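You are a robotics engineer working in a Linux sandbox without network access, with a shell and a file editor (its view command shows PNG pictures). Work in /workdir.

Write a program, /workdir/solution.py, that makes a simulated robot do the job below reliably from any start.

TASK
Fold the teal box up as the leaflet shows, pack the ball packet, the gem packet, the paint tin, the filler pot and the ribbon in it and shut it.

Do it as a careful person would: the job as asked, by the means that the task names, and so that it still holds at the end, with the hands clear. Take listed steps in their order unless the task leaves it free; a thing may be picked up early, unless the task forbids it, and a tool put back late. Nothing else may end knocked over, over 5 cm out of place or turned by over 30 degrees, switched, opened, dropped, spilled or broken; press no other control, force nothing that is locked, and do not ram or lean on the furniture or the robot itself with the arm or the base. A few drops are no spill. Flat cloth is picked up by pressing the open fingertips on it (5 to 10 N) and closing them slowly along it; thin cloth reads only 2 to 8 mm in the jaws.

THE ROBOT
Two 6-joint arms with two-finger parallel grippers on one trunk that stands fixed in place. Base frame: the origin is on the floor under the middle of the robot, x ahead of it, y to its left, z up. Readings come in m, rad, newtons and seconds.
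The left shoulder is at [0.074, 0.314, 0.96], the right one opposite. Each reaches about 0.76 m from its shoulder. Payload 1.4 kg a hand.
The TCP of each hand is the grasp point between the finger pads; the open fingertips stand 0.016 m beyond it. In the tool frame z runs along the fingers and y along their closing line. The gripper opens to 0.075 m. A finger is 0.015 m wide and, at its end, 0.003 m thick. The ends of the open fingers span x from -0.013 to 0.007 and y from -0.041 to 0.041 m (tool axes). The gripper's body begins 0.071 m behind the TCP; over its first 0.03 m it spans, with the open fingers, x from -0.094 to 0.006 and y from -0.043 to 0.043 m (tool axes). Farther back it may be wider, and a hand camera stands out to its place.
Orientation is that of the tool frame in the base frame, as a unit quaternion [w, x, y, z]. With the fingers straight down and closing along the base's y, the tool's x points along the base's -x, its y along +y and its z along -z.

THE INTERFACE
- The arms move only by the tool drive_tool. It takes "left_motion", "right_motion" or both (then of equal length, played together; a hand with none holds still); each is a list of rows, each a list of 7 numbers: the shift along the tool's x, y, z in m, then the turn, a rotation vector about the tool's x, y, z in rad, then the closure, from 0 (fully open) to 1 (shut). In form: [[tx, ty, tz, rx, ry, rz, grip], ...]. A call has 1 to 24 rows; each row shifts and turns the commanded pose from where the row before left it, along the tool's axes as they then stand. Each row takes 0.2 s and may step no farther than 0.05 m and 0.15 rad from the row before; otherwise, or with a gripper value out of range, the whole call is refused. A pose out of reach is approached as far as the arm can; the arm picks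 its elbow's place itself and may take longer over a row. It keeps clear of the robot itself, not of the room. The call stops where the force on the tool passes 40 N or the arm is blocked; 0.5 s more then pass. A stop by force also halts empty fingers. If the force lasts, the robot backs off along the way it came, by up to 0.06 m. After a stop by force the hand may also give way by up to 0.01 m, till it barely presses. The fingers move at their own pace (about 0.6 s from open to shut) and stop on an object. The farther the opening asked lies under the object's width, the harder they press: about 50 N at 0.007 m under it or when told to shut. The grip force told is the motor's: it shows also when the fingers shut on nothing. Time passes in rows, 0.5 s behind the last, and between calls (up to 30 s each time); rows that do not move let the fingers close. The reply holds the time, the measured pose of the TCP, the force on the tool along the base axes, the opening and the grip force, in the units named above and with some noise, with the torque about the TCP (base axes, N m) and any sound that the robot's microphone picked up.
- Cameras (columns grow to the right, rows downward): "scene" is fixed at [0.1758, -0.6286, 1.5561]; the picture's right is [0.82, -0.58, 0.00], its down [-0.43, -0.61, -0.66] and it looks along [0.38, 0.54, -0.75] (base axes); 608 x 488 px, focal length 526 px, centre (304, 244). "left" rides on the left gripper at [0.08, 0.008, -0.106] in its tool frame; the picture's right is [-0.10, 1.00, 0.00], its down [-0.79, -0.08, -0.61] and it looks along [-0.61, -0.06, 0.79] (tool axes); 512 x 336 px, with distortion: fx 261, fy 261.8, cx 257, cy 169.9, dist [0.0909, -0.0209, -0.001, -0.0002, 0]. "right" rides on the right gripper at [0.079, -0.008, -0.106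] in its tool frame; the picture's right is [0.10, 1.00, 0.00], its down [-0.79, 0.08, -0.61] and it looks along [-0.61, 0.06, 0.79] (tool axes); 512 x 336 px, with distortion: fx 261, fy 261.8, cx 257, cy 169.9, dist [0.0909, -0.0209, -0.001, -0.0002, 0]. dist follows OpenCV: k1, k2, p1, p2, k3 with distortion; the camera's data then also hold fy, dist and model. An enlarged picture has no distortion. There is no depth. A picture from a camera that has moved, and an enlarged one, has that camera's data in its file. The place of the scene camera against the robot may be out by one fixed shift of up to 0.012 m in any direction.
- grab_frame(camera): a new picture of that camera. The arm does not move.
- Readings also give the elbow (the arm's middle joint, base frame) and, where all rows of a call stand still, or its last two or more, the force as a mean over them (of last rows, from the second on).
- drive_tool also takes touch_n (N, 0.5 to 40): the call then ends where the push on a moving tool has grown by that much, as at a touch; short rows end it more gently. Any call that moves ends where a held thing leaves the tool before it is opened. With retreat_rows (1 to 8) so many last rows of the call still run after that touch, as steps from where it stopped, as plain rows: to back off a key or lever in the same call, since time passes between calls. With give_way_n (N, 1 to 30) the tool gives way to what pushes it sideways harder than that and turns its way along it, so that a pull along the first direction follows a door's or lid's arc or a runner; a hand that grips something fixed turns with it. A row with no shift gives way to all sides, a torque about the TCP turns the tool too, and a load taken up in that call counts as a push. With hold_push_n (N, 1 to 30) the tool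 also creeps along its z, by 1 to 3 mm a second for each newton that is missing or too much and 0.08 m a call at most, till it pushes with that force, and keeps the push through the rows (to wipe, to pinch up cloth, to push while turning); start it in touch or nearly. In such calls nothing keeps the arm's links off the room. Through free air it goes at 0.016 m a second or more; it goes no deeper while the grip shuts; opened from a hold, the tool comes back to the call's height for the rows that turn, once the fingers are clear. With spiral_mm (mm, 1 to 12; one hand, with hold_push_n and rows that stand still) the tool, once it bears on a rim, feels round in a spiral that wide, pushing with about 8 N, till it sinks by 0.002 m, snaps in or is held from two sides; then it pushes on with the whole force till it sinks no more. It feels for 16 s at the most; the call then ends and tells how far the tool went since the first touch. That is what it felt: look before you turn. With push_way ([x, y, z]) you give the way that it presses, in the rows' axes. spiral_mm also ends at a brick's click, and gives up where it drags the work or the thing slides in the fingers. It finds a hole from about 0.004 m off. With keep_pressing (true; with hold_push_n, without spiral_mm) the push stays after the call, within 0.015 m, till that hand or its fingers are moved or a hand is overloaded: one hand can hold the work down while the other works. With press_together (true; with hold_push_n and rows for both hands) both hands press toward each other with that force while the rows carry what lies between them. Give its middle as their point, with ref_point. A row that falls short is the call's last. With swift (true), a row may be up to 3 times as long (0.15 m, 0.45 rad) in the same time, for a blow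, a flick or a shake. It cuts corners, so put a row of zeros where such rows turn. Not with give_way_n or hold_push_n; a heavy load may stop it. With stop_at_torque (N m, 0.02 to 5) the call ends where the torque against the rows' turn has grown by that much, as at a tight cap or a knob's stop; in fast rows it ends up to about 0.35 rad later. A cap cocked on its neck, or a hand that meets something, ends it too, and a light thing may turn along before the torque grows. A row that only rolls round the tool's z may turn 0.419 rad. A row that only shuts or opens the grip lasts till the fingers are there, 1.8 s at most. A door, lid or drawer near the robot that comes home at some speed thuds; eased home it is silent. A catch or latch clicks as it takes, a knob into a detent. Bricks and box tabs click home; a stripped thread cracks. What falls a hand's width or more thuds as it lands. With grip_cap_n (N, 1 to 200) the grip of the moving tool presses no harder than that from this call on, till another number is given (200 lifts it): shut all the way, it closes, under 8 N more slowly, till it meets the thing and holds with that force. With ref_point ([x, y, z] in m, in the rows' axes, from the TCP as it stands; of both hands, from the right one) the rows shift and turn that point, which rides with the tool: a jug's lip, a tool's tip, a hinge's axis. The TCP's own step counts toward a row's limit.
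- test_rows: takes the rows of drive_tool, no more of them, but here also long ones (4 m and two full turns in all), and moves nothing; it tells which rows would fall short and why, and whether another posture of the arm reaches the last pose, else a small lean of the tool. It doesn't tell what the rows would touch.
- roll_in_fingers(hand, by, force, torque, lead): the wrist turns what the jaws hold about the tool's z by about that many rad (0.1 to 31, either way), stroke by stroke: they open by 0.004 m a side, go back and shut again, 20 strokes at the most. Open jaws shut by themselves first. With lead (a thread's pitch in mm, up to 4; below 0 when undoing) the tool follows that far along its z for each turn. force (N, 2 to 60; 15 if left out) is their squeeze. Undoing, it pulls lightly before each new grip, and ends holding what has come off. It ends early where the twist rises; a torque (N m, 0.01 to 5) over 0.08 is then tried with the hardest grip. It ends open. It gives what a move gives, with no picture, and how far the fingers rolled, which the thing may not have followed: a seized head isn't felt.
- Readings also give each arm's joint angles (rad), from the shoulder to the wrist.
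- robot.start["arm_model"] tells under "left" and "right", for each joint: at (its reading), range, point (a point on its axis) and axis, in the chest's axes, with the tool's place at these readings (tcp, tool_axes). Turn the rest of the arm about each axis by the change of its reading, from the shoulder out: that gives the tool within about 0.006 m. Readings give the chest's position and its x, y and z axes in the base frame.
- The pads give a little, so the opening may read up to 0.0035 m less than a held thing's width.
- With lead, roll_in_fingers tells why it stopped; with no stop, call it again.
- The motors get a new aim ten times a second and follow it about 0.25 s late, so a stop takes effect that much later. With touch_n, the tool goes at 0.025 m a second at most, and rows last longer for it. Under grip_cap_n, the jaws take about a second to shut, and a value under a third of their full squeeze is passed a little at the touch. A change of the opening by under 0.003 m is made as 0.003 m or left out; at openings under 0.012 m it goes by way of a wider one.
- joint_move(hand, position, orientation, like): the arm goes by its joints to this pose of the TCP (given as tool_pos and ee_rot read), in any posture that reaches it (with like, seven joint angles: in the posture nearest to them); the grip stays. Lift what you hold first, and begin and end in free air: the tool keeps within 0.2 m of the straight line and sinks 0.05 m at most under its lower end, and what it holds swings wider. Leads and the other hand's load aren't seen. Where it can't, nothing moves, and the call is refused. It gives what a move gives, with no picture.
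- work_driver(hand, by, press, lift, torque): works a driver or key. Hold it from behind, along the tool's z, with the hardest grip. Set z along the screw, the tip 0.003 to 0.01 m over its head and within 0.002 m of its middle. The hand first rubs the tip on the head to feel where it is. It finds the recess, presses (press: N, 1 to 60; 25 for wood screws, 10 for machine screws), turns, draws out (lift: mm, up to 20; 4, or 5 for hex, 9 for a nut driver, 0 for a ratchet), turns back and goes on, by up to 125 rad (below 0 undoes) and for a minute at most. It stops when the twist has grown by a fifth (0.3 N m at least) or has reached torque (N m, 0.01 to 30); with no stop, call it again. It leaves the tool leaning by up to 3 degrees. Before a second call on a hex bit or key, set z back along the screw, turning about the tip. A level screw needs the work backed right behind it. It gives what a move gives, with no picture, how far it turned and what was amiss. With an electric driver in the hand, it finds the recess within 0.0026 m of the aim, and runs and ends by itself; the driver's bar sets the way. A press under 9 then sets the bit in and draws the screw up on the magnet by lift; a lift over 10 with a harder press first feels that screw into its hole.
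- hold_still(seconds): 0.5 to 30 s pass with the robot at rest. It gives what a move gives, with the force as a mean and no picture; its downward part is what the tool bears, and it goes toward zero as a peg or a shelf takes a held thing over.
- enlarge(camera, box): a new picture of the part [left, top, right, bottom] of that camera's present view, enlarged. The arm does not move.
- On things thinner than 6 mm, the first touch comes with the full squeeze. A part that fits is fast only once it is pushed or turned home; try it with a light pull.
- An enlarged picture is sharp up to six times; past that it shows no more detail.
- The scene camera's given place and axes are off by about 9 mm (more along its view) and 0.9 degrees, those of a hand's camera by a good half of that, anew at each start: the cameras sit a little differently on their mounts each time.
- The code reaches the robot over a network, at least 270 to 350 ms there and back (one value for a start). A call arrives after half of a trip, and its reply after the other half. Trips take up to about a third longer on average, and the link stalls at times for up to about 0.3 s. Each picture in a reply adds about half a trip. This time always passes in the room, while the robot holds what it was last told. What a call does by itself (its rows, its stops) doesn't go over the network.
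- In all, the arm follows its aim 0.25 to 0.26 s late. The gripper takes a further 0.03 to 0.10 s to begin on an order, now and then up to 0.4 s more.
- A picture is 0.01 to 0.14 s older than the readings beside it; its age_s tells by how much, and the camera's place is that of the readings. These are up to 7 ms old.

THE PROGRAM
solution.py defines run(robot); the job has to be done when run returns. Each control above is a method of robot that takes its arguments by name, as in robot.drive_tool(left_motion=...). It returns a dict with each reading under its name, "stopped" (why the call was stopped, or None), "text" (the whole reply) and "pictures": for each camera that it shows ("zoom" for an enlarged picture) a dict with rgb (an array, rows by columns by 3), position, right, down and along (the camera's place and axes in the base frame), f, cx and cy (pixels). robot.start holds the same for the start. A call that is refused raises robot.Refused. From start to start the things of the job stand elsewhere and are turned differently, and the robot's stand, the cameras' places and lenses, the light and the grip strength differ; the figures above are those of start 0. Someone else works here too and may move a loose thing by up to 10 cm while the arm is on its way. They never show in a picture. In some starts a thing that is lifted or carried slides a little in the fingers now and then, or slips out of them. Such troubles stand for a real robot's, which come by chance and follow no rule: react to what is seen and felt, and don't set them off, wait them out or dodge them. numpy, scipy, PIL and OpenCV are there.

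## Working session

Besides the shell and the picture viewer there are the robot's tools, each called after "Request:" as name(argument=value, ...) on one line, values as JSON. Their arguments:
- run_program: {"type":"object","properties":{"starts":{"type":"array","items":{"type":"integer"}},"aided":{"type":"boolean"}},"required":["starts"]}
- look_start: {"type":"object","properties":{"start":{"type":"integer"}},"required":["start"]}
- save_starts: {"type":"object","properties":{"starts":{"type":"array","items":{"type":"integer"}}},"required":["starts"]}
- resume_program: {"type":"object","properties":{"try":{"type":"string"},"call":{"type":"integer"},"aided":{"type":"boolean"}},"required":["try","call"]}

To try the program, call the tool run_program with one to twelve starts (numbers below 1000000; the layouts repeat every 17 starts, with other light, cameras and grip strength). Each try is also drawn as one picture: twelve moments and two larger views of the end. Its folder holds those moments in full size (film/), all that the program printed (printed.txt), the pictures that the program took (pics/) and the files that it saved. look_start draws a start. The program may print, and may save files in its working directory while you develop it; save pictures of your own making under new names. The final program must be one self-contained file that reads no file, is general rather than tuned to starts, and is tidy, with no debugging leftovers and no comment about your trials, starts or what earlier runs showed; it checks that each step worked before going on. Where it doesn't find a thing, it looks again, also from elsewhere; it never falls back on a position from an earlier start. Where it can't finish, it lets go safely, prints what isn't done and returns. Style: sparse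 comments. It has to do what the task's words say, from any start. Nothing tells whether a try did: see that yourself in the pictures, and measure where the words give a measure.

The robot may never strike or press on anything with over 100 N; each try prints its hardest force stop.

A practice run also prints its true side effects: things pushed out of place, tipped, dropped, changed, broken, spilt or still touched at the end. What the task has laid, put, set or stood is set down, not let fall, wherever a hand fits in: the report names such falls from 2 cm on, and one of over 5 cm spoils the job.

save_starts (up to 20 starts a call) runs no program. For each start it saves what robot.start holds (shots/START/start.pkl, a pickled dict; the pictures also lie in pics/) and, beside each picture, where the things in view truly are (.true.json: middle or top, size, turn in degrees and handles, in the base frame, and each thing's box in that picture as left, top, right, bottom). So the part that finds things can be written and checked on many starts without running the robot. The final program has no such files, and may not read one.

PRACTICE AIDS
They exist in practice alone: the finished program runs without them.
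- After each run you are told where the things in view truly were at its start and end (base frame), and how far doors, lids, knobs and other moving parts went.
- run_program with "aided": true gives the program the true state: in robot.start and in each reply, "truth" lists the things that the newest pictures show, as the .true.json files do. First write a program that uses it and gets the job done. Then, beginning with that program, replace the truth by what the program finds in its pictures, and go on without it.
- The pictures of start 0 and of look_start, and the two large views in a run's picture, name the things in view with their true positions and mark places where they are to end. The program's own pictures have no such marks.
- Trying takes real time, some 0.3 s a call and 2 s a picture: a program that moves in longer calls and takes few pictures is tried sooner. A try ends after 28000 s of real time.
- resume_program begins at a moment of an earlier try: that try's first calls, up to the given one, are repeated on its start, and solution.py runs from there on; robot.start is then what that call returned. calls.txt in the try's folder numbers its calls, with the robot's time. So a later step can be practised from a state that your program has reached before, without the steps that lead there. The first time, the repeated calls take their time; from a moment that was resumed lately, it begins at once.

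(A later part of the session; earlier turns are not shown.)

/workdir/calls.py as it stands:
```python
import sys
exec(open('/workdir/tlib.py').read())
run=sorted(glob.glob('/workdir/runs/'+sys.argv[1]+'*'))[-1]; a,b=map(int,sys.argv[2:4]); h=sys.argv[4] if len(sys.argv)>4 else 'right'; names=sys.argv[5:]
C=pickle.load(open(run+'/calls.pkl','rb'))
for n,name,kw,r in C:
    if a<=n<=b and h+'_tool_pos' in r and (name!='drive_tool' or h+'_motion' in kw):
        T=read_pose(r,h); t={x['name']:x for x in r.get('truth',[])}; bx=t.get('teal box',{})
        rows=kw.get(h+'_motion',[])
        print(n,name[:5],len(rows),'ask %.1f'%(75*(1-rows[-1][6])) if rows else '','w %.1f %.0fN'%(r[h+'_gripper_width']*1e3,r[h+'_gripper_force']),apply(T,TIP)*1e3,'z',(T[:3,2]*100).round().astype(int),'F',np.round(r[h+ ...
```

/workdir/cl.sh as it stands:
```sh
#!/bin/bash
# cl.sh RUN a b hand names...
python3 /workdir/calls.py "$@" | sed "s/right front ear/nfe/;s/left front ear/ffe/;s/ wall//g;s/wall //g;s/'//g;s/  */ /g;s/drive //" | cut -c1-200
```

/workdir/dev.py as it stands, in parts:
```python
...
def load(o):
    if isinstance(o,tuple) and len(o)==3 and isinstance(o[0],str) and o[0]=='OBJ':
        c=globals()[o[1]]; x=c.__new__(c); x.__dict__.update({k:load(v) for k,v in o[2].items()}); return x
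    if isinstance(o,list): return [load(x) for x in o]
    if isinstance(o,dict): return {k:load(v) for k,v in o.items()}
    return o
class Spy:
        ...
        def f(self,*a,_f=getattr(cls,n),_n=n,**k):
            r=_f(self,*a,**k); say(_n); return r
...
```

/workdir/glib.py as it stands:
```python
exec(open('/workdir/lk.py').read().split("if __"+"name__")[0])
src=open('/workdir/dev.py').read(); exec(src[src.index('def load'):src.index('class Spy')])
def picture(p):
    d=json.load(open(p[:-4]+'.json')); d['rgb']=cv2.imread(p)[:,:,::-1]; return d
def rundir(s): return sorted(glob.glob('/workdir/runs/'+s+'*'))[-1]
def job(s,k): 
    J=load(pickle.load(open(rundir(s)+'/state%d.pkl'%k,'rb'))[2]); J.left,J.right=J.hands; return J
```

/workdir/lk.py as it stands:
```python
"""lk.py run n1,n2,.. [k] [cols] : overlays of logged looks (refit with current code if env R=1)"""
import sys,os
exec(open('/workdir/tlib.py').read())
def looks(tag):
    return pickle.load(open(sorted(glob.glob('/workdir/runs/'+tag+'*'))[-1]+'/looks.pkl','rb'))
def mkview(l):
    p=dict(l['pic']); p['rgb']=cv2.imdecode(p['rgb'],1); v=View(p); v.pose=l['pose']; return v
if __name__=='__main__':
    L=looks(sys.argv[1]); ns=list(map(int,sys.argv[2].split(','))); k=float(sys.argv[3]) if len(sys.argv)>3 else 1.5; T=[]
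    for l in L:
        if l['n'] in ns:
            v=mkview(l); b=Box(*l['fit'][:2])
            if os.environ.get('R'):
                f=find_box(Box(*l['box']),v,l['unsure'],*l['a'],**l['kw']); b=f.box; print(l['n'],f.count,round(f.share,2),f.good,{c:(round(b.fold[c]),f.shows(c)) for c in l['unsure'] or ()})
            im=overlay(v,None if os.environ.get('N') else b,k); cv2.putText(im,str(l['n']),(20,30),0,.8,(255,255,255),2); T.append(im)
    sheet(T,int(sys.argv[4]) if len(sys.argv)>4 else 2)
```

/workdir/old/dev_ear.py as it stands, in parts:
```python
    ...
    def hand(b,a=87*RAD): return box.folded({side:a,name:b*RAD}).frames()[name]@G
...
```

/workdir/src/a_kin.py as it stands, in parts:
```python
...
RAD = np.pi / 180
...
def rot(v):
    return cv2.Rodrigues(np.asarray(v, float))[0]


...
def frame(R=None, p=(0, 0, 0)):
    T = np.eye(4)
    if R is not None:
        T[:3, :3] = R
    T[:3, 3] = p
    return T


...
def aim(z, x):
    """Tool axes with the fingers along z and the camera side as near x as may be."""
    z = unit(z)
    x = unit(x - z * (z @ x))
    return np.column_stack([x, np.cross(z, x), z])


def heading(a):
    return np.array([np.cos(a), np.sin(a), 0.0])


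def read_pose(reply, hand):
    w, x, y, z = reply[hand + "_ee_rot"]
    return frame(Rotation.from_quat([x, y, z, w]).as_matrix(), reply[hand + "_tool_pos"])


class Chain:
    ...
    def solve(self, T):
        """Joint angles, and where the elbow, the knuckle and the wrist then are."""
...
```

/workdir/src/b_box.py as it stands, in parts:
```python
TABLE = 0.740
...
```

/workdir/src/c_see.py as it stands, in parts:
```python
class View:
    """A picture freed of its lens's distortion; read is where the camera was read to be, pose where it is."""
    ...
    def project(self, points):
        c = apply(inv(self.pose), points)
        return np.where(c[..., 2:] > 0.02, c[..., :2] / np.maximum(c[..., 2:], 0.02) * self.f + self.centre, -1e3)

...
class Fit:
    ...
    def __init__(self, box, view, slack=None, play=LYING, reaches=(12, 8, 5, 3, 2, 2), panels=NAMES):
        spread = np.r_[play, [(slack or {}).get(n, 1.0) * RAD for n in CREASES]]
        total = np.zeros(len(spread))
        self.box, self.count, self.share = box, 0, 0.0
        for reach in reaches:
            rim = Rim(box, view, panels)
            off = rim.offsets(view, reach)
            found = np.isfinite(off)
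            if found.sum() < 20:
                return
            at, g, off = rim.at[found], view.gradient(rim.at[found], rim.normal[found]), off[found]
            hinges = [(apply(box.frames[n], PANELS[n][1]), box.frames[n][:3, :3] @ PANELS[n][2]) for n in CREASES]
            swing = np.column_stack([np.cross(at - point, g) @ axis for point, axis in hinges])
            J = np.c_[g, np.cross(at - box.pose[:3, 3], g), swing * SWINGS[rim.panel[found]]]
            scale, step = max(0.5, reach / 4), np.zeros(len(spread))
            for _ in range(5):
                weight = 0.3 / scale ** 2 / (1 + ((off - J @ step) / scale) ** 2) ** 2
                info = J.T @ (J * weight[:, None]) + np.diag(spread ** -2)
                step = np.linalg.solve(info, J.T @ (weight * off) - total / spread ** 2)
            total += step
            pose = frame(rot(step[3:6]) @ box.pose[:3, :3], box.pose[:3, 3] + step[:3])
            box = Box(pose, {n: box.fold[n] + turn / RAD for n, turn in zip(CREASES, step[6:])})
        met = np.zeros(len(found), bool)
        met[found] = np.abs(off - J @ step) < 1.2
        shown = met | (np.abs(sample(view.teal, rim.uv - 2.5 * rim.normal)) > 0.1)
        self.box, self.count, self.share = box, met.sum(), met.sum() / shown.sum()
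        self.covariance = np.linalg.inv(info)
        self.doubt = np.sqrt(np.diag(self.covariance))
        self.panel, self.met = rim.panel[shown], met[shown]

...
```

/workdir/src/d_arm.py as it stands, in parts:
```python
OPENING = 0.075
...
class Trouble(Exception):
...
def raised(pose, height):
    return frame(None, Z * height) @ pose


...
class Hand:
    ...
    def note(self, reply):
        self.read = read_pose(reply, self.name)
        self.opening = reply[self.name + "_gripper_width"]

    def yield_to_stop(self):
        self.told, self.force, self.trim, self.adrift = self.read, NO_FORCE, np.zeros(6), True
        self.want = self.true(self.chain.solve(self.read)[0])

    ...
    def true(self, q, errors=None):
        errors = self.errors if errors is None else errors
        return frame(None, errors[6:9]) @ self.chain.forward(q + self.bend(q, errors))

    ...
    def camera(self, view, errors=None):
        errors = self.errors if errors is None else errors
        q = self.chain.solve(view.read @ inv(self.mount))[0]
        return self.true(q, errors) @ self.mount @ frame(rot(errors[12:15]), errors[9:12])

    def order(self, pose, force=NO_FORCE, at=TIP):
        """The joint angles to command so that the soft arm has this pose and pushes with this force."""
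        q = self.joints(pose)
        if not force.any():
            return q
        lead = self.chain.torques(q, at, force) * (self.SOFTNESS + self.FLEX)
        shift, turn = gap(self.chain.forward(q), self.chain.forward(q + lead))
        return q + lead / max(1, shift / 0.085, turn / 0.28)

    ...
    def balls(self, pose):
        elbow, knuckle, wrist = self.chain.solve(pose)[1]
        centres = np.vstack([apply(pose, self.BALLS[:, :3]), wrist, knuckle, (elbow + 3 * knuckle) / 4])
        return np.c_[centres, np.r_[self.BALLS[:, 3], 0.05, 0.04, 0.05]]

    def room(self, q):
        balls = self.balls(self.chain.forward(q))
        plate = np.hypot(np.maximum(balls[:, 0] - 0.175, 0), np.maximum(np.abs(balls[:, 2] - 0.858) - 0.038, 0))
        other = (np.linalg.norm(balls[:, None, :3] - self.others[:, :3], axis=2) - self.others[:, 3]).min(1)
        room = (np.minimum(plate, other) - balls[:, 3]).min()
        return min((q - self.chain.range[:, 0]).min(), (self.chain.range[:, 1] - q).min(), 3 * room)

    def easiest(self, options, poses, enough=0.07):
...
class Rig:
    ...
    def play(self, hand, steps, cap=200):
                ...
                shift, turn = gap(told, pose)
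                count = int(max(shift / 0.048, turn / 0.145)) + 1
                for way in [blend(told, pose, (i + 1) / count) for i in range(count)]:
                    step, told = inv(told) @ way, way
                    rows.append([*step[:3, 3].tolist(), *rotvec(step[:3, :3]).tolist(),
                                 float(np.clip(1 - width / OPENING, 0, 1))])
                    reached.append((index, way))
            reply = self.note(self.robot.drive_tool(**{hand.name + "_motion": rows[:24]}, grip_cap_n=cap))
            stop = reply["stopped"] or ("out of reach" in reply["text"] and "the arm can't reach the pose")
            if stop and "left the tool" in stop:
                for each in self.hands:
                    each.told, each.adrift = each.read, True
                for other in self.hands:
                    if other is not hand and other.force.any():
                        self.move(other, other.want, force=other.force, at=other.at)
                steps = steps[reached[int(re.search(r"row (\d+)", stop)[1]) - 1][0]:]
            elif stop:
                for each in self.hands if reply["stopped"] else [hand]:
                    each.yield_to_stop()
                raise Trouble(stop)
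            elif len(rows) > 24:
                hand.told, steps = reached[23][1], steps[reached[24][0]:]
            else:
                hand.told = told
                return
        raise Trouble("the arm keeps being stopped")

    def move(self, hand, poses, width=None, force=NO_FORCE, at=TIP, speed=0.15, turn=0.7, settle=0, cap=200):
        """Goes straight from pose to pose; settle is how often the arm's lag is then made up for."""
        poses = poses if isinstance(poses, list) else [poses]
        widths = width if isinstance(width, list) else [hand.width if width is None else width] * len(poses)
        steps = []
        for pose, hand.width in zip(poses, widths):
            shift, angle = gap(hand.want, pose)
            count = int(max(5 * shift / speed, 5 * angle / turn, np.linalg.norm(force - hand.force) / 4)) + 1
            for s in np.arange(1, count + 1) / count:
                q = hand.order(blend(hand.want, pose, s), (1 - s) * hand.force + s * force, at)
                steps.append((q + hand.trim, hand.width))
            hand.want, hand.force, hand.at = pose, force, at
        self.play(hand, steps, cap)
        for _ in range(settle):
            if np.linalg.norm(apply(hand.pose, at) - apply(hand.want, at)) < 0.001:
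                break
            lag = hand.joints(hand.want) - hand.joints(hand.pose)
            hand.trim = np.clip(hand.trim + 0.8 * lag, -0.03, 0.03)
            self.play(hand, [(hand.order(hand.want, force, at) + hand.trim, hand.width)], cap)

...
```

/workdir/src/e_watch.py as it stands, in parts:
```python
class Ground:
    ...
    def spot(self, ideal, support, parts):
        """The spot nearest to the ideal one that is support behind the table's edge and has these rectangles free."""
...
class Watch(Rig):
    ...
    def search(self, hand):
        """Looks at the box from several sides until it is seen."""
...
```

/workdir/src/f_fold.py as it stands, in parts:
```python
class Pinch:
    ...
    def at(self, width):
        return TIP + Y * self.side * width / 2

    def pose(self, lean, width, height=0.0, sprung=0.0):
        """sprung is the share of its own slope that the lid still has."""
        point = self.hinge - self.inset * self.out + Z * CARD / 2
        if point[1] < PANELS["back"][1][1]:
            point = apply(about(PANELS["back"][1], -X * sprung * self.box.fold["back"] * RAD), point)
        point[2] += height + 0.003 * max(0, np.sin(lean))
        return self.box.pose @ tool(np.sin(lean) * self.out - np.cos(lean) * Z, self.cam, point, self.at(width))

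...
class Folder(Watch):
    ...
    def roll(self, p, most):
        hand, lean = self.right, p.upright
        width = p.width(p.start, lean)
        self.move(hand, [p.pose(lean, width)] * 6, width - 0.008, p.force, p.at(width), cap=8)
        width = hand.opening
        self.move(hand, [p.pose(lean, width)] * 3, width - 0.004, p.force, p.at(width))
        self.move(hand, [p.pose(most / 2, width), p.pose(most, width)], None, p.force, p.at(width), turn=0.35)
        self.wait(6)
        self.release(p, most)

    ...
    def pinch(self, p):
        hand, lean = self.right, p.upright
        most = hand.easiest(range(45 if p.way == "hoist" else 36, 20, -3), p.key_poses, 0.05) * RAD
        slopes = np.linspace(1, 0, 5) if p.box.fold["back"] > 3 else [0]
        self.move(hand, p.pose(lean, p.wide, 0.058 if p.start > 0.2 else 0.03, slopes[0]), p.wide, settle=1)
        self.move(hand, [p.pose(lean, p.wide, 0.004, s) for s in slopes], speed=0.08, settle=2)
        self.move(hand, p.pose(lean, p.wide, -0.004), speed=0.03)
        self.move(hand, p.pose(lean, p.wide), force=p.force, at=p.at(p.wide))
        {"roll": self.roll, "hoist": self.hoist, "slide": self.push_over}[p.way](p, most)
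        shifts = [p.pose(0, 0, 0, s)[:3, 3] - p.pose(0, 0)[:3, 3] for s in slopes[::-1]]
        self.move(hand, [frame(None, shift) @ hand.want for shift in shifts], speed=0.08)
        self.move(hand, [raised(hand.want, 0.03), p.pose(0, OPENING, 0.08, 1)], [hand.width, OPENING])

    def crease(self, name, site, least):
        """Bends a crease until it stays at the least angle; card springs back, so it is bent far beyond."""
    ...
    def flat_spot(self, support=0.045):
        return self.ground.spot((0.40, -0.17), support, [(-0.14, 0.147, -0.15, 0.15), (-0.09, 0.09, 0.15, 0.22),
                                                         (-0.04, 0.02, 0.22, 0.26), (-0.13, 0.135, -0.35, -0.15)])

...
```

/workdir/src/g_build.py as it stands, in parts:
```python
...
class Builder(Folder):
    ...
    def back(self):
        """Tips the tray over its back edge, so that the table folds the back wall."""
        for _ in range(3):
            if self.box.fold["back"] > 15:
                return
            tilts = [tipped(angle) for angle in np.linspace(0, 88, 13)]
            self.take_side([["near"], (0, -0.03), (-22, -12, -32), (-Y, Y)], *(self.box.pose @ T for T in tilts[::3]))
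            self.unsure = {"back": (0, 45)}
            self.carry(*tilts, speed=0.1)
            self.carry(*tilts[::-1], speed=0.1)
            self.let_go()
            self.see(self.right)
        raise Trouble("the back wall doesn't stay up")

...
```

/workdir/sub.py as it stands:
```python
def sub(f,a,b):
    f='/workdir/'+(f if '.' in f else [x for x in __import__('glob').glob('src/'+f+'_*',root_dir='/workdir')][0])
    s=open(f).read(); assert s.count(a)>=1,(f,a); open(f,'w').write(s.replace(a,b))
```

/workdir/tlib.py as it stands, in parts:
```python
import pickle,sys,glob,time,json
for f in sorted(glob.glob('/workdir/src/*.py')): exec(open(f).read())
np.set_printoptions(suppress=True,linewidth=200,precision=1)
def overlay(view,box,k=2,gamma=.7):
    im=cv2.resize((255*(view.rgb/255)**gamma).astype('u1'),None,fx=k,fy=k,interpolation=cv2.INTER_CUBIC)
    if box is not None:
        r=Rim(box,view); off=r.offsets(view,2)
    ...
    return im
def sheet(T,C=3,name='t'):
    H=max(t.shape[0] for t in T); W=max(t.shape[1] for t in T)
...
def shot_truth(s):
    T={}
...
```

```bash
cd /workdir && cp -r src old/src_ctx8 && cat > /tmp/p1.py <<'E'
exec(open('/workdir/sub.py').read())
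sub('d','''        self.opening = reply[self.name + "_gripper_width"]
''','''        self.opening, self.squeeze = reply[self.name + "_gripper_width"], reply[self.name + "_gripper_force"]
''')
sub('d','shift / 0.085, turn / 0.28','shift / 0.082, turn / 0.26')
sub('d','''            stop = reply["stopped"] or ("out of reach" in reply["text"] and "the arm can't reach the pose")
            if stop and "left the tool" in stop:
                for each in self.hands:
                    each.told, each.adrift = each.read, True
                for other in self.hands:
                    if other is not hand and other.force.any():
                        self.move(other, other.want, force=other.force, at=other.at)
                steps = steps[reached[int(re.search(r"row (\\d+)", stop)[1]) - 1][0]:]
            elif stop:
                for each in self.hands if reply["stopped"] else [hand]:
                    each.yield_to_stop()
                raise Trouble(stop)
            elif len(rows) > 24:
''','''            stop = reply["stopped"]
            short = re.search(r"row (\\d+): ([^;]*); short by (\\S+) m and ([\\d.]+) rad", reply["text"])
            if stop:
                self.recover(hand, stop)
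                steps = steps[reached[int(re.search(r"row (\\d+)", stop)[1]) - 1][0]:]
            elif short:
                if float(short[3]) > 0.005 or float(short[4]) > 0.08:
                    hand.yield_to_stop()
                    raise Trouble(short[2])
                hand.told, hand.adrift = hand.read, True
                steps = steps[reached[int(short[1]) - 1][0] + 1:]
                if not steps:
                    return
            elif len(rows) > 24:
''')
sub('d','''    def move(self, hand, poses''','''    def recover(self, hand, stop):
        """A stop takes the push off both hands; one that was holding the work takes it up again."""
        other = self.left if hand is self.right else self.right
        for each in self.hands:
            each.told, each.adrift = each.read, True
        if other.name + " hand" in stop:
            other.yield_to_stop()
        elif other.force.any():
            self.move(other, other.want, force=other.force, at=other.at)
        if "left the tool" not in stop:
            hand.yield_to_stop()
            raise Trouble(stop)

    def move(self, hand, poses''')
sub('d','''        room = (np.minimum(plate, other) - balls[:, 3]).min()
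''','''        room = (np.minimum(plate, other) - balls[:, 3]).min()
        room = min(room, (balls[2:, 2] - balls[2:, 3]).min() - TABLE)
''')
sub('f','''        width = hand.opening
        self.move(hand, [p.pose(lean, width)] * 3, width - 0.004, p.force, p.at(width))
''','''        for _ in range(5):
            width = hand.opening
            self.move(hand, [p.pose(lean, width)] * 3, width - 0.004, p.force, p.at(width))
            if hand.squeeze > 14:
                break
''')
sub('f','''        self.move(hand, p.pose(lean, p.wide), force=p.force, at=p.at(p.wide))
        {"roll": self.roll, "hoist": self.hoist, "slide": self.push_over}[p.way](p, most)
''','''        try:
            self.move(hand, p.pose(lean, p.wide), force=p.force, at=p.at(p.wide))
            {"roll": self.roll, "hoist": self.hoist, "slide": self.push_over}[p.way](p, most)
        except Trouble as trouble:
            print(f"A pinch is broken off: {trouble}")
            self.move(hand, [raised(hand.want, 0.004), p.pose(0, OPENING, 0.008)], OPENING)
''')
E
python3 /tmp/p1.py; ./cl.sh 068_start3 438 446 right "back wall" lid; python3 - <<'E'
exec(open('/workdir/glib.py').read())
C=pickle.load(open(rundir('068_start3')+'/calls.pkl','rb'))
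J=job('068_start3',7); h=J.right
for n,name,kw,r in C:
    if n in(443,457):
        T=read_pose(r,'right'); b=h.balls(h.true(h.chain.solve(T)[0])); print(((b[:,2]-b[:,3]-TABLE)*1e3).round(), T[:3,0])
for run in('068_start5','068_start7','068_start12'):
  C=pickle.load(open(rundir(run)+'/calls.pkl','rb'));J=job(run,7); h=J.right
  best=np.full(12,9.)
  for n,name,kw,r in C:
    if 'right_tool_pos' in r:
        T=read_pose(r,'right'); b=h.balls(h.true(h.chain.solve(T)[0])); best=np.minimum(best,b[:,2]-b[:,3]-TABLE)
  print(run,(best*1e3).round())
E
```

```text
439 2 ask 36.0 w 36.0 0N [ 278.2 -207.5 772.5] z [ -4 -21 -98] F [1 1 1] [0.364, -0.18, 0.742] {back: -0.0, lid: -0.0}
440 1 ask 36.0 w 36.0 0N [ 277. -209. 767.7] z [ -4 -22 -97] F [0 0 1] [0.364, -0.18, 0.742] {back: -0.0, lid: -0.0}
441 1 ask 0.0 w 2.0 60N [ 277.8 -209. 767.7] z [ -4 -23 -97] F [1 0 1] [0.364, -0.18, 0.742] {back: -0.0, lid: -0.0}
442 1 ask 0.0 w 2.0 60N [ 277.8 -209. 767.7] z [ -4 -23 -97] F [1 0 1] [0.364, -0.18, 0.742] {back: -0.0, lid: -0.0}
443 24 ask 0.0 w 2.0 60N [ 290.1 -277.2 814.4] z [ 2 94 -34] F [-1 0 1] [0.365, -0.249, 0.829] 81 {back: 78.4, lid: 2.4}
444 joint 0 w 2.0 60N [ 290. -277.2 814.3] z [ 2 94 -34] F [0 1 1] [0.365, -0.249, 0.829] 81 {back: 78.4, lid: 2.4}
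446 joint 0 w 2.0 60N [ 290.1 -277.1 814.4] z [ 2 94 -34] F [0 0 0] [0.365, -0.249, 0.829] 81 {back: 78.4, lid: 2.4}
[ 50.  59.  30.  80.  80.  22.  21.  48. 173.  46.  98. 145.] [0.  0.3 0.9]
[ 51.  60.  30.  81.  80.  22.  22.  48. 174.  45.  97. 145.] [0.  0.3 0.9]
068_start5 [-11.  31.  44.  49.  55.  49.  54.  85.  22.  96. 158. 205.]
068_start7 [-12.  30.  43.  51.  54.  51.  53.  87.  48.  97. 160. 202.]
068_start12 [-11.  31.  44.  54.  55.  55.  54.  90.  48. 103. 166. 195.]
```

```bash
cd /workdir && python3 - <<'E'
exec(open('/workdir/glib.py').read())
C=pickle.load(open(rundir('068_start3')+'/calls.pkl','rb'))
J=job('068_start3',7); h=J.right
for n,name,kw,r in C:
    if n==442: T=read_pose(r,'right')
    if n==443:
        for i,row in enumerate(kw['right_motion']):
            T=T@frame(rot(np.array(row[3:6])),row[:3])
            if i%2: print(i+1,h.chain.solve(T)[0]/RAD)
        print('read',np.array(r['right_joint angles'])[h.chain.USED]/RAD, r['right_wrist_torque'])
print(h.chain.range.T/RAD)
E
```

```text
2 [ 19.1  12.5 139.   33.7  98.  106.4]
4 [ 12.5   9.8 141.3  31.5  91.   99.8]
6 [  5.5   8.8 142.7  30.3  83.6  93. ]
8 [ -1.6   9.6 143.   30.1  76.1  86. ]
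10 [ -8.4  12.3 142.2  31.   68.8  78.7]
12 [-14.8  16.6 140.4  33.   62.1  71.1]
14 [-20.4  22.4 137.5  36.4  56.2  63.3]
16 [-25.3  29.2 133.6  41.2  51.   55.1]
18 [-29.3  36.9 128.8  47.3  46.8  46.6]
20 [-32.6  45.2 123.   54.7  43.5  37.8]
22 [-35.1  53.9 116.6  63.2  40.9  28.7]
24 [-37.   63.  109.6  72.7  39.1  19.4]
read [-35.8  56.1 113.9  67.7  38.9  25.8] [-0.12, -0.04, -0.04]
[[-148.   -88.    28.1  -88.     2.  -118. ]
 [ 173.   118.   175.    88.   178.   118. ]]
```

```bash
cd /workdir && cat > /tmp/p2.py <<'E'
exec(open('/workdir/sub.py').read())
sub('d','''        room = min(room, (balls[2:, 2] - balls[2:, 3]).min() - TABLE)
''','''        room = min(room, (balls[3:, 2] - balls[3:, 3]).min() - TABLE - 0.01)
''')
sub('g','(0, -0.03), (-22, -12, -32), (-Y, Y)]','(0, -0.03), (-22, -32), (-Y, Y)]')
sub('f','''        return self.ground.spot((0.40, -0.17), support, [(-0.14, 0.147, -0.15, 0.15), (-0.09, 0.09, 0.15, 0.22),
                                                         (-0.04, 0.02, 0.22, 0.26), (-0.13, 0.135, -0.35, -0.15)])''',
'''        return self.ground.spot((0.40, -0.17), support, [(-0.14, 0.147, -0.15, 0.15), (-0.09, 0.09, 0.15, 0.22),
                                                         (-0.06, 0.13, 0.22, 0.27), (-0.13, 0.135, -0.35, -0.15)])''')
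E
python3 /tmp/p2.py; cat /tmp/g.py; ls -d runs/05[4-6]*; python3 - <<'E'
exec(open('/workdir/tlib.py').read())
for s in range(17):
    T=shot_truth(s)
    names=[n for n in T if not n.startswith('teal box')]
    if s==0: print(names); print(T['supplies board'] if 'supplies board' in T else '')
    print(s,' '.join('%s(%.0f,%.0f)'%(n[:3],T[n]['centre'][0]*1e3,T[n]['centre'][1]*1e3) for n in names),'yaw',T['ball packet']['yaw'])
E
```

```text
exec(open('/workdir/glib.py').read())
T=[]
for s in sys.argv[1:]:
    J=job(s,1); G=J.ground; im=np.repeat((G.blocked[::-1,::-1]*200).astype('u1')[...,None],3,2); im=cv2.resize(im,None,fx=3,fy=3,interpolation=0)
    def px(x,y): return int((G.YS[-1]-y)/G.CELL*3),int((G.XS[-1]-x)/G.CELL*3)
    L=pickle.load(open(rundir(s)+'/looks.pkl','rb')); tr=[l['T'] for l in L if 'supplies board' in l['T']][0]
    b=tr['supplies board']; print(b)
    R=rot(Z*b['yaw']*RAD)[:2,:2]; c=np.array(b['centre'][:2])
    cv2.polylines(im,[np.array([px(*(c+R@[x*b['size'][0]/2,y*b['size'][1]/2])) for x,y in ((1,1),(1,-1),(-1,-1),(-1,1))])],True,(255,0,0))
    for sp,col in ((J.flat_spot(),(0,255,0)),(J.tray_spot(),(0,200,255))):
        for n in NAMES: cv2.polylines(im,[np.array([px(*(p+sp[:2])) for p in PANELS[n][3]])],True,col)
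    T.append(im)
sheet(T,2)
runs/054_start0
runs/054_start7
runs/055_start0
runs/055_start12
runs/055_start3
runs/055_start5
runs/056_start12
runs/056_start3
runs/056_start5
runs/056_start7
['ball packet', 'gem packet', 'paint tin', 'filler pot', 'ribbon']

0 bal(526,318) gem(605,275) pai(586,161) fil(652,206) rib(539,230) yaw 34.0
1 bal(508,204) gem(490,117) pai(375,102) fil(438,52) rib(427,167) sup(466,151) yaw -39.0
2 bal(401,279) gem(487,253) pai(493,138) fil(548,197) rib(432,195) sup(451,232) yaw 47.0
3 bal(439,40) gem(441,130) pai(551,165) fil(480,203) rib(512,92) yaw 152.0
4 bal(481,148) gem(514,231) pai(630,226) fil(576,286) rib(567,171) sup(532,193) yaw 132.0
5 bal(390,312) gem(437,236) pai(365,146) fil(444,153) rib(357,229) sup(396,244) yaw 5.0
6 bal(474,279) gem(562,296) pai(621,198) fil(642,275) rib(541,219) yaw 75.0
7 bal(422,274) gem(511,283) pai(561,179) fil(589,254) rib(483,208) sup(486,250) yaw 70.0
8 bal(442,184) gem(528,206) pai(592,109) fil(609,187) rib(511,128) sup(508,169) yaw 77.0
9 bal(686,229) gem(617,171) pai(518,230) fil(537,152) rib(599,249) yaw -77.0
10 bal(435,218) gem(508,269) pai(602,201) fil(591,280) rib(520,190) yaw 98.0
11 bal(462,123) gem(374,140) pai(357,254) fil(308,190) rib(423,203) sup(408,164) yaw -128.0
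12 bal(491,269) gem(580,272) pai(623,165) fil(656,237) rib(547,199) yaw 65.0
13 bal(428,271) gem(515,290) pai(576,192) fil(596,269) rib(496,212) yaw 76.0
14 bal(499,128) gem(415,158) pai(415,274) fil(357,218) rib(473,213) sup(452,177) yaw -136.0
15 bal(441,253) gem(483,331) pai(597,313) fil(551,379) rib(529,266) yaw 125.0
16 bal(517,183) gem(429,170) pai(376,272) fil(350,197) rib(454,246) sup(453,204) yaw -109.0
```

```bash
cd /workdir && ls runs/068_start3/pics | head -60 | tr '\n' ' '; python3 - <<'E'
exec(open('/workdir/glib.py').read())
T=[]
for s,ns in (('068_start3',[25,27,181,183]),('068_start7',[25,27])):
    fs=sorted(glob.glob(rundir(s)+'/pics/*.png'))
    print([f.split('/')[-1] for f in fs][:20])
E
```

```text
000_left.json 000_left.png 000_right.json 000_right.png 000_scene.json 000_scene.png 002_scene.json 002_scene.png 005_right.json 005_right.png 007_right.json 007_right.png 010_right.json 010_right.png 012_right.json 012_right.png 015_right.json 015_right.png 017_right.json 017_right.png 020_right.json 020_right.png 022_right.json 022_right.png 025_right.json 025_right.png 027_right.json 027_right.png 031_right.json 031_right.png 034_right.json 034_right.png 036_right.json 036_right.png 039_right.json 039_right.png 040_scene.json 040_scene.png 043_right.json 043_right.png 070_right.json 070_right.png 091_right.json 091_right.png 116_right.json 116_right.png 118_right.json 118_right.png 121_right.json 121_right.png 132_right.json 132_right.png 136_right.json 136_right.png 155_right.json 155_right.png 178_right.json 178_right.png 180_right.json 180_right.png ['000_left.png', '000_right.png', '000_scene.png', '002_scene.png', '005_right.png', '007_right.png', '010_right.png', '012_right.png', '015_right.png', '017_right.png', '020_right.png', '022_right.png',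 '025_right.png', '027_right.png', '031_right.png', '034_right.png', '036_right.png', '039_right.png', '040_scene.png', '043_right.png']
['000_left.png', '000_right.png', '000_scene.png', '002_scene.png', '004_right.png', '007_right.png', '009_right.png', '012_right.png', '015_right.png', '017_right.png', '020_right.png', '022_right.png', '025_right.png', '028_right.png', '030_right.png', '034_right.png', '038_right.png', '041_right.png', '043_right.png', '046_right.png']
```

```bash
cd /workdir && python3 - <<'E'
exec(open('/workdir/glib.py').read())
T=[]
for s,fs in (('068_start3',['034_right','036_right']),('068_start7',['028_right','030_right']),('068_start5',None),('068_start12',None)):
    if fs is None:
        a=[f.split('/')[-1][:-4] for f in sorted(glob.glob(rundir(s)+'/pics/*_right.png'))]; fs=a[12:13]
    for f in fs: T.append(cv2.imread(rundir(s)+'/pics/'+f+'.png')[:,:,::-1])
sheet(T,3)
E
```

```text
(no output)
```

View /workdir/pics/t.png

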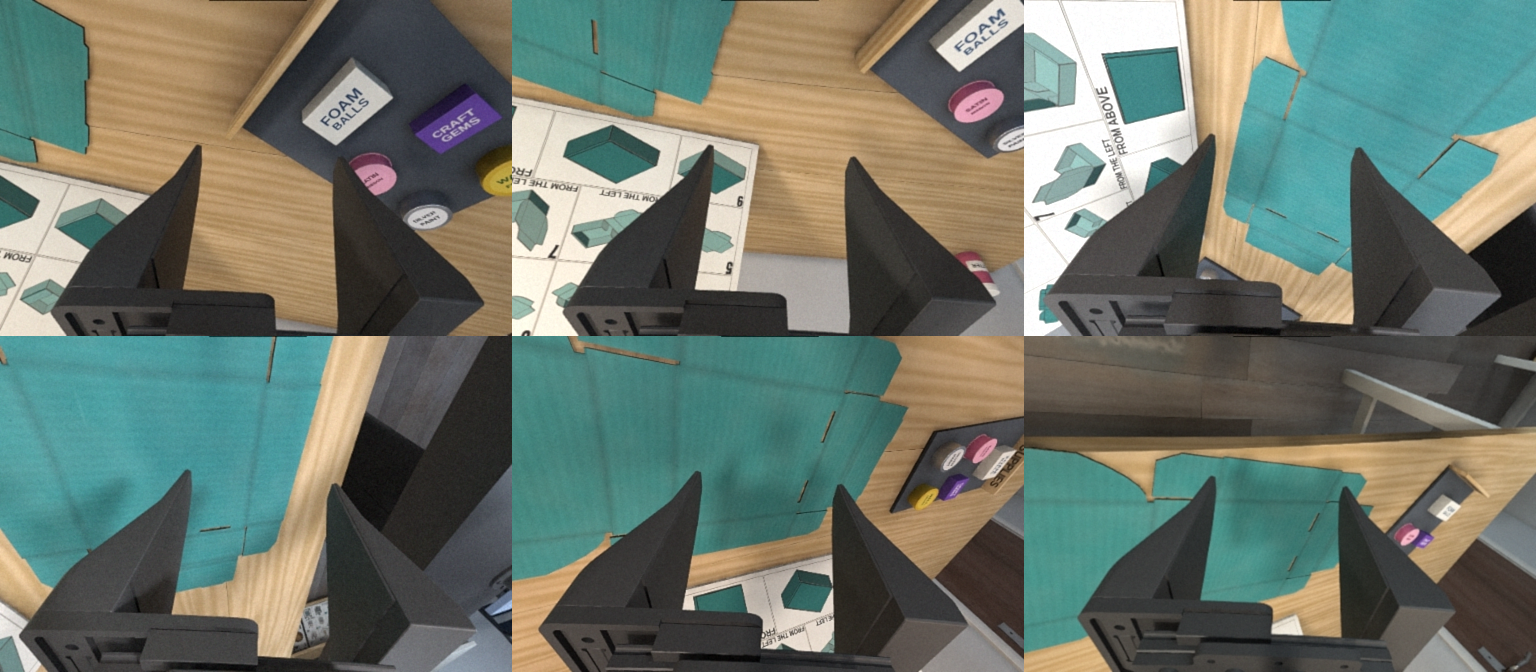

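```bash
cd /workdir && python3 - <<'E'
exec(open('/workdir/glib.py').read())
names=['ball packet','gem packet','paint tin','filler pot','ribbon']
print({n:{tuple(shot_truth(s)[n]['size']) for s in range(17)} for n in names})
T=[]
for run in ('068_start3','068_start5','068_start7','068_start12'):
    s=int(run.split('start')[1]); J=job(run,3); tr=shot_truth(s)
    V=[]
    for f in sorted(glob.glob(rundir(run)+'/pics/*.png')):
        cam=f.split('_')[-1][:-4]
        if cam=='scene': continue
        v=View(picture(f)); v.pose=getattr(J,cam).camera(v); V.append(v)
    for n in names:
        c=np.array(tr[n]['centre'])+[.008,-.007,0]
        def q(v):
            uv=v.project(c); 
            return np.linalg.norm(v.eye-c)+(0 if 30<uv[0]<480 and 25<uv[1]<150 or (30<uv[0]<100 or 410<uv[0]<480) and 25<uv[1]<200 else 9)
        v=min(V,key=q); uv=v.project(c); k=0.055*261/np.linalg.norm(v.eye-c)*1.2
        M=np.array([[k/90,0,uv[0]-k],[0,k/90,uv[1]-k]])
        T.append(cv2.warpAffine(v.rgb,M,(180,180),flags=cv2.WARP_INVERSE_MAP|cv2.INTER_CUBIC).clip(0,255).astype('u1'))
sheet(T,5)
E
```

```text
{'ball packet': {(0.058, 0.04, 0.021)}, 'gem packet': {(0.046, 0.034, 0.018)}, 'paint tin': {(0.045, 0.045, 0.021)}, 'filler pot': {(0.048, 0.048, 0.021)}, 'ribbon': {(0.044, 0.044, 0.018)}}
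```

View /workdir/pics/t.png

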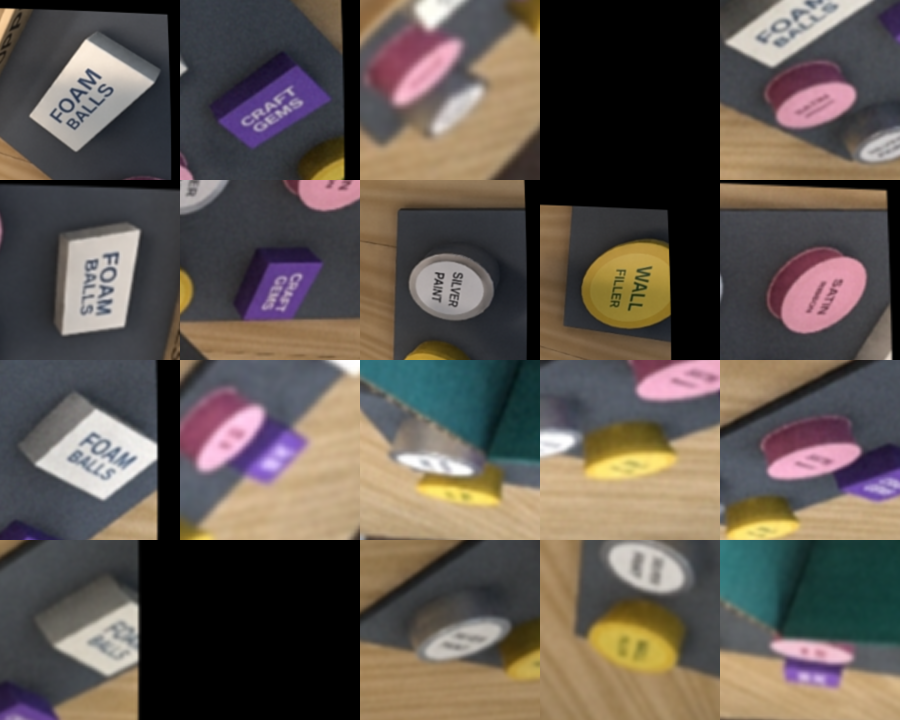

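```bash
cd /workdir && python3 - <<'E'
exec(open('/workdir/glib.py').read())
names=['ball packet','gem packet','paint tin','filler pot','ribbon']
S={n:[] for n in names}; T=[]
for s in range(17):
  for cam in('scene','left','right'):
    d=json.load(open(f'shots/{s}/pics/000_{cam}.true.json')); im=cv2.imread(f'shots/{s}/pics/000_{cam}.png')[:,:,::-1].astype(float)
    for t in (d if isinstance(d,list) else d['things']):
        if t['name'] in names and cam=='scene':
            l,tp,r,b=t['box']; c=im[tp+(b-tp)//4:tp+(b-tp)*5//9,l+(r-l)//3:r-(r-l)//3].reshape(-1,3)
            if len(c):
                g=c.sum(1)
                c=np.median(c[g>=np.median(g)],0) if t['name']!='gem packet' else np.median(c[c[:,1]<=np.median(c[:,1])],0)
                S[t['name']].append(np.r_[c/c.sum()*100,c.max()])
    if cam=='scene' and s in(1,2,4,9,10,15): T.append(cv2.resize(im[40:300,60:400].astype('u1'),None,fx=1.5,fy=1.5))
for n in names:
    a=np.array(S[n]); print(n,len(a),np.median(a,0),a.min(0),a.max(0))
sheet(T,3)
E
```

```text
Traceback (most recent call last):
  File "<stdin>", line 9, in <module>
KeyError: 'box'
```

View /workdir/pics/t.png

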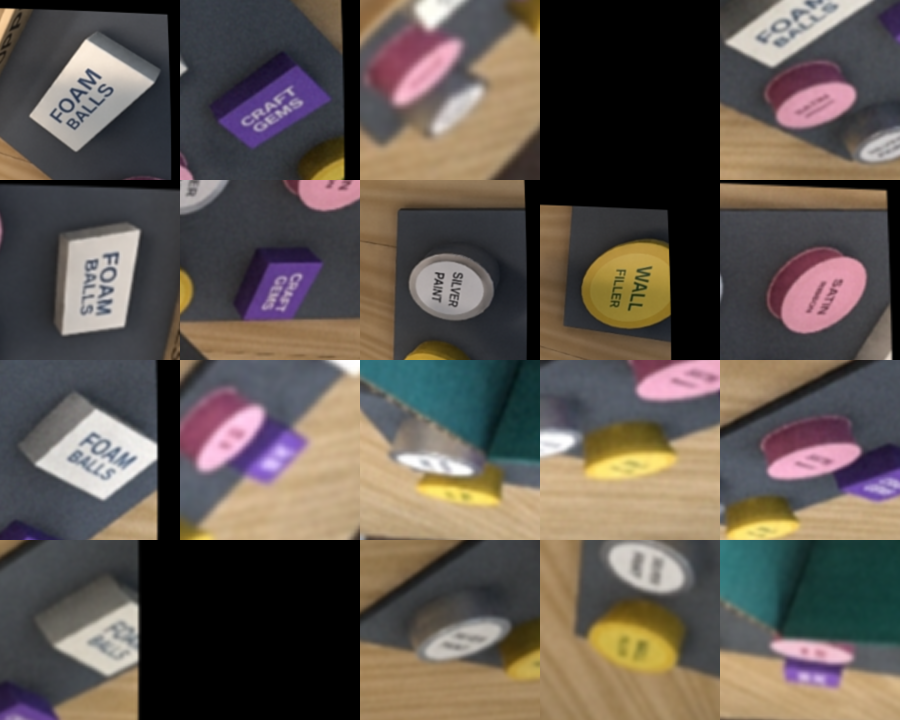

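```bash
cd /workdir && python3 - <<'E'
exec(open('/workdir/glib.py').read())
names=['ball packet','gem packet','paint tin','filler pot','ribbon']
S={n:[] for n in names}; T=[]
for s in range(17):
    cam='scene'
    d=json.load(open(f'shots/{s}/pics/000_{cam}.true.json')); im=cv2.imread(f'shots/{s}/pics/000_{cam}.png')[:,:,::-1].astype(float)
    for t in (d if isinstance(d,list) else d['things']):
        if t['name'] in names and 'box' in t:
            l,tp,r,b=t['box']; c=im[tp+(b-tp)//4:tp+(b-tp)*5//9,l+(r-l)//3:r-(r-l)//3].reshape(-1,3)
            if len(c):
                g=c.sum(1)
                c=np.median(c[g>=np.median(g)],0) if t['name']!='gem packet' else np.median(c[c[:,1]<=np.median(c[:,1])],0)
                S[t['name']].append(np.r_[c/c.sum()*100,c.max()])
        elif t['name'] in names: print(s,t['name'],'hidden')
    if s in(1,2,4,9,10,15): T.append(cv2.resize(im[40:300,60:400].astype('u1'),None,fx=1.5,fy=1.5))
for n in names:
    a=np.array(S[n]); print(n,len(a),np.median(a,0),a.min(0),a.max(0))
sheet(T,3)
E
```

```text
1 ball packet hidden
2 ball packet hidden
2 gem packet hidden
5 gem packet hidden
14 gem packet hidden
14 ribbon hidden
ball packet 15 [ 33.3  33.4  33.3 232. ] [31.7 32.9 30.2 36. ] [ 36.5  34.7  35.1 255. ]
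gem packet 14 [ 32.1  26.2  41.4 168.8] [ 30.2  22.7  36.7 112. ] [ 36.9  28.1  46.8 212. ]
paint tin 17 [ 33.3  33.3  33.3 235. ] [31.8 32.7 31.  86. ] [ 35.3  33.7  35.1 255. ]
filler pot 17 [ 43.5  38.3  18.3 225.5] [ 36.9  35.9  16.5 171. ] [ 45.8  39.1  27.2 255. ]
ribbon 16 [ 39.   28.6  32.8 227.5] [ 36.8  27.8  30.1 170. ] [ 40.6  29.4  34.2 255. ]
```

View /workdir/pics/t.png

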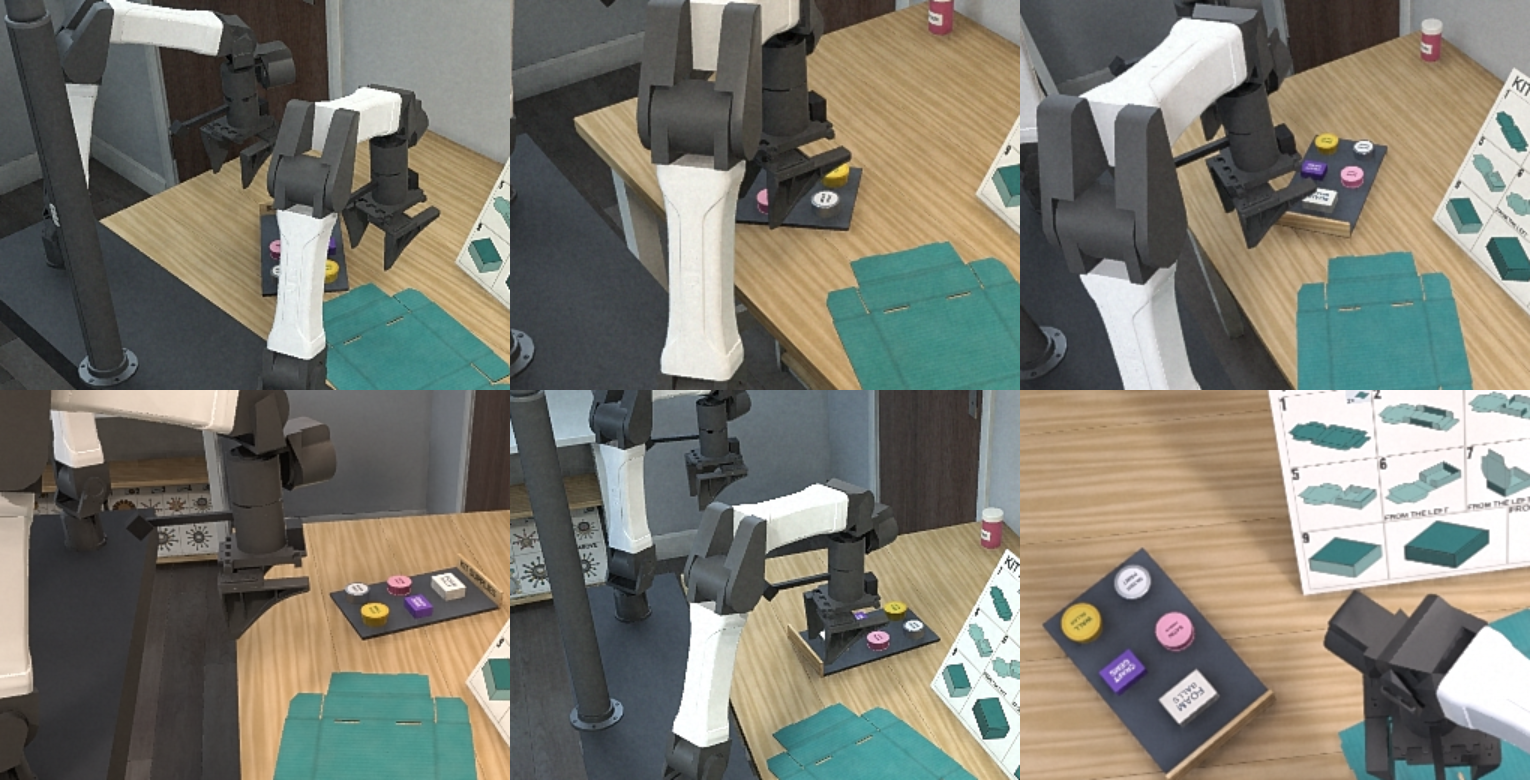

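```bash
cd /workdir && cat > /tmp/slots.py <<'E'
exec(open('/workdir/tlib.py').read())
rng=np.random.default_rng(int(sys.argv[1])); TM=float(sys.argv[2])
def hull(w):
    P=[]
    for d in np.arange(0,72,6.):
        for x in np.linspace(-13-0.93*d,7,5):
            for y in (0,3+0.325*d):
                P+= [(x,s*(w/2+y),4-d) for s in(-1,1)]
    P+=[(x,y,-83) for x in np.linspace(-94,6,6) for y in(-43,0,43)]
    P+=[(x,y,z) for x in(62,100) for y in(-20,20) for z in(-105,-130)]
    return np.array(P)+[3,0,0]
IT=[(58,40,21,0),(46,34,18,0),(45,45,21,1),(48,48,21,1),(44,44,18,1)]
def sd(P,c,yaw,a,b,r,top):
    q=P[:,:2]-c; cs,sn=np.cos(yaw),np.sin(yaw); q=np.abs(np.c_[q[:,0]*cs+q[:,1]*sn,-q[:,0]*sn+q[:,1]*cs])-(a,b)
    d=np.linalg.norm(np.maximum(q,0),axis=1)+np.minimum(q.max(1),0)-r; h=P[:,2]-top
    return np.where((d>0)&(h>0),np.hypot(d,h),np.maximum(d,h))
W=[((81.5,0),0,1.4,85,0,53),((-81.5,0),0,1.4,85,0,53),((0,83),0,82,5,0,54),((0,-83.5),0,82,1.4,0,50)]
H={}
def ev(v,ax,show=False):
    ob=[]; out=[]
    for i,(L,Wd,h,rd) in enumerate(IT):
        x,y,ph,t=v[i]; w,l=(L,Wd) if i<2 and ax[i] else (Wd,L)
        c=heading(ph*RAD); R=aim(-Z*np.cos(t*RAD)-c*np.sin(t*RAD),c)
        if w not in H: H[w]=hull(w+8)
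        P=H[w]@R.T+[x,y,h/2]
        o=((x,y),ph*RAD,0,0,L/2,h) if rd else ((x,y),ph*RAD,l/2,w/2,0,h)
        a=np.arange(24)*np.pi/12
        F=np.c_[np.cos(a),np.sin(a)]*L/2 if rd else np.array([(p*l/2,q*w/2) for p in(-1,-.5,0,.5,1) for q in(-1,-.5,0,.5,1)])@rot(Z*ph*RAD)[:2,:2].T
        F=np.c_[F+(x,y),np.zeros(len(F))]
        ch=min(sd(P,*b).min() for b in W+ob); ci=min([sd(F,*b).min() for b in ob]+[99])
        cz=min(73-np.abs(F[:,0]).max(),69-F[:,1].max(),F[:,1].min()+82)
        out.append((ch,ci,cz)); ob.append(o)
    out=np.array(out)
    if show: print(np.c_[v,out].round(1),ax)
    return -np.log(np.exp(-out/1.0).sum())
lo,hi=np.array([-50,-60,70,10]),np.array([50,50,190,TM]); res=[]
for k in range(7):
    ax=rng.integers(0,2,2); v=rng.uniform(lo,hi,(5,4)); s=ev(v,ax)
    for it in range(7000):
        T=2*(1-it/7000)**2+.01; u=v.copy(); i=rng.integers(5); u[i]=np.clip(u[i]+rng.normal(size=4)*[3,3,10,3]*rng.choice([.3,1,5]),lo,hi)
        if rng.random()<.05 and it<3000: j=rng.integers(5); u[[i,j]]=u[[j,i]]
        s2=ev(u,ax)
        if s2>s+T*np.log(rng.random()): v,s=u,s2
    res.append((s,v,ax))
for s,v,ax in sorted(res,key=lambda r:-r[0])[:2]: print(round(s,1)); ev(v,ax,True)
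E
(python3 /tmp/slots.py 1 22 > /tmp/s1.txt &  python3 /tmp/slots.py 2 22 > /tmp/s2.txt; wait); cat /tmp/s1.txt /tmp/s2.txt
```

```text
2.5
[[ -9.4  45.   90.4  19.8   6.3  99.    3.8]
 [ -2.6  -6.1 105.2  11.4  11.8   4.6  48. ]
 [ 42.4   6.1 180.1  22.    7.3   7.1   8.1]
 [ 21.9 -52.2  89.6  22.    4.2   3.9   5.8]
 [-45.  -24.8 178.8  20.6   6.8   6.8   6. ]] [1 0]
2.3
[[-35.8  -3.1 178.7  15.1  20.8  99.    7.8]
 [ 30.6  23.1 181.9  10.    6.6  20.5  22.3]
 [-30.4 -50.   87.4  20.8   4.    4.3   9.5]
 [ 28.6 -34.1 100.1  17.4   3.4  10.2  20.4]
 [-26.1  42.8  82.4  15.5   5.8   4.1   4.2]] [0 1]
2.8
[[-30.1 -37.4  89.9  10.2   7.3  99.   15.6]
 [-43.8  29.6 180.3  15.8   7.   21.    6.1]
 [ 45.5  -4.9 179.1  22.    6.6  33.3   5. ]
 [ 20.4  39.8  89.2  20.5   6.4   4.7   5.2]
 [ 28.9 -51.   90.8  20.1   3.9   4.6   9. ]] [0 0]
2.4
[[ 17.7 -49.7  90.6  19.5   4.9  99.   12.1]
 [ 37.7  36.6  96.5  22.    4.2  41.4   7.7]
 [-44.3 -34.5 175.8  14.8   4.1  10.3   6.2]
 [ -2.2  -1.3  78.2  20.4   4.7   4.6  46.3]
 [-28.8  42.3  90.8  22.    4.3   5.1   4.7]] [1 0]
```

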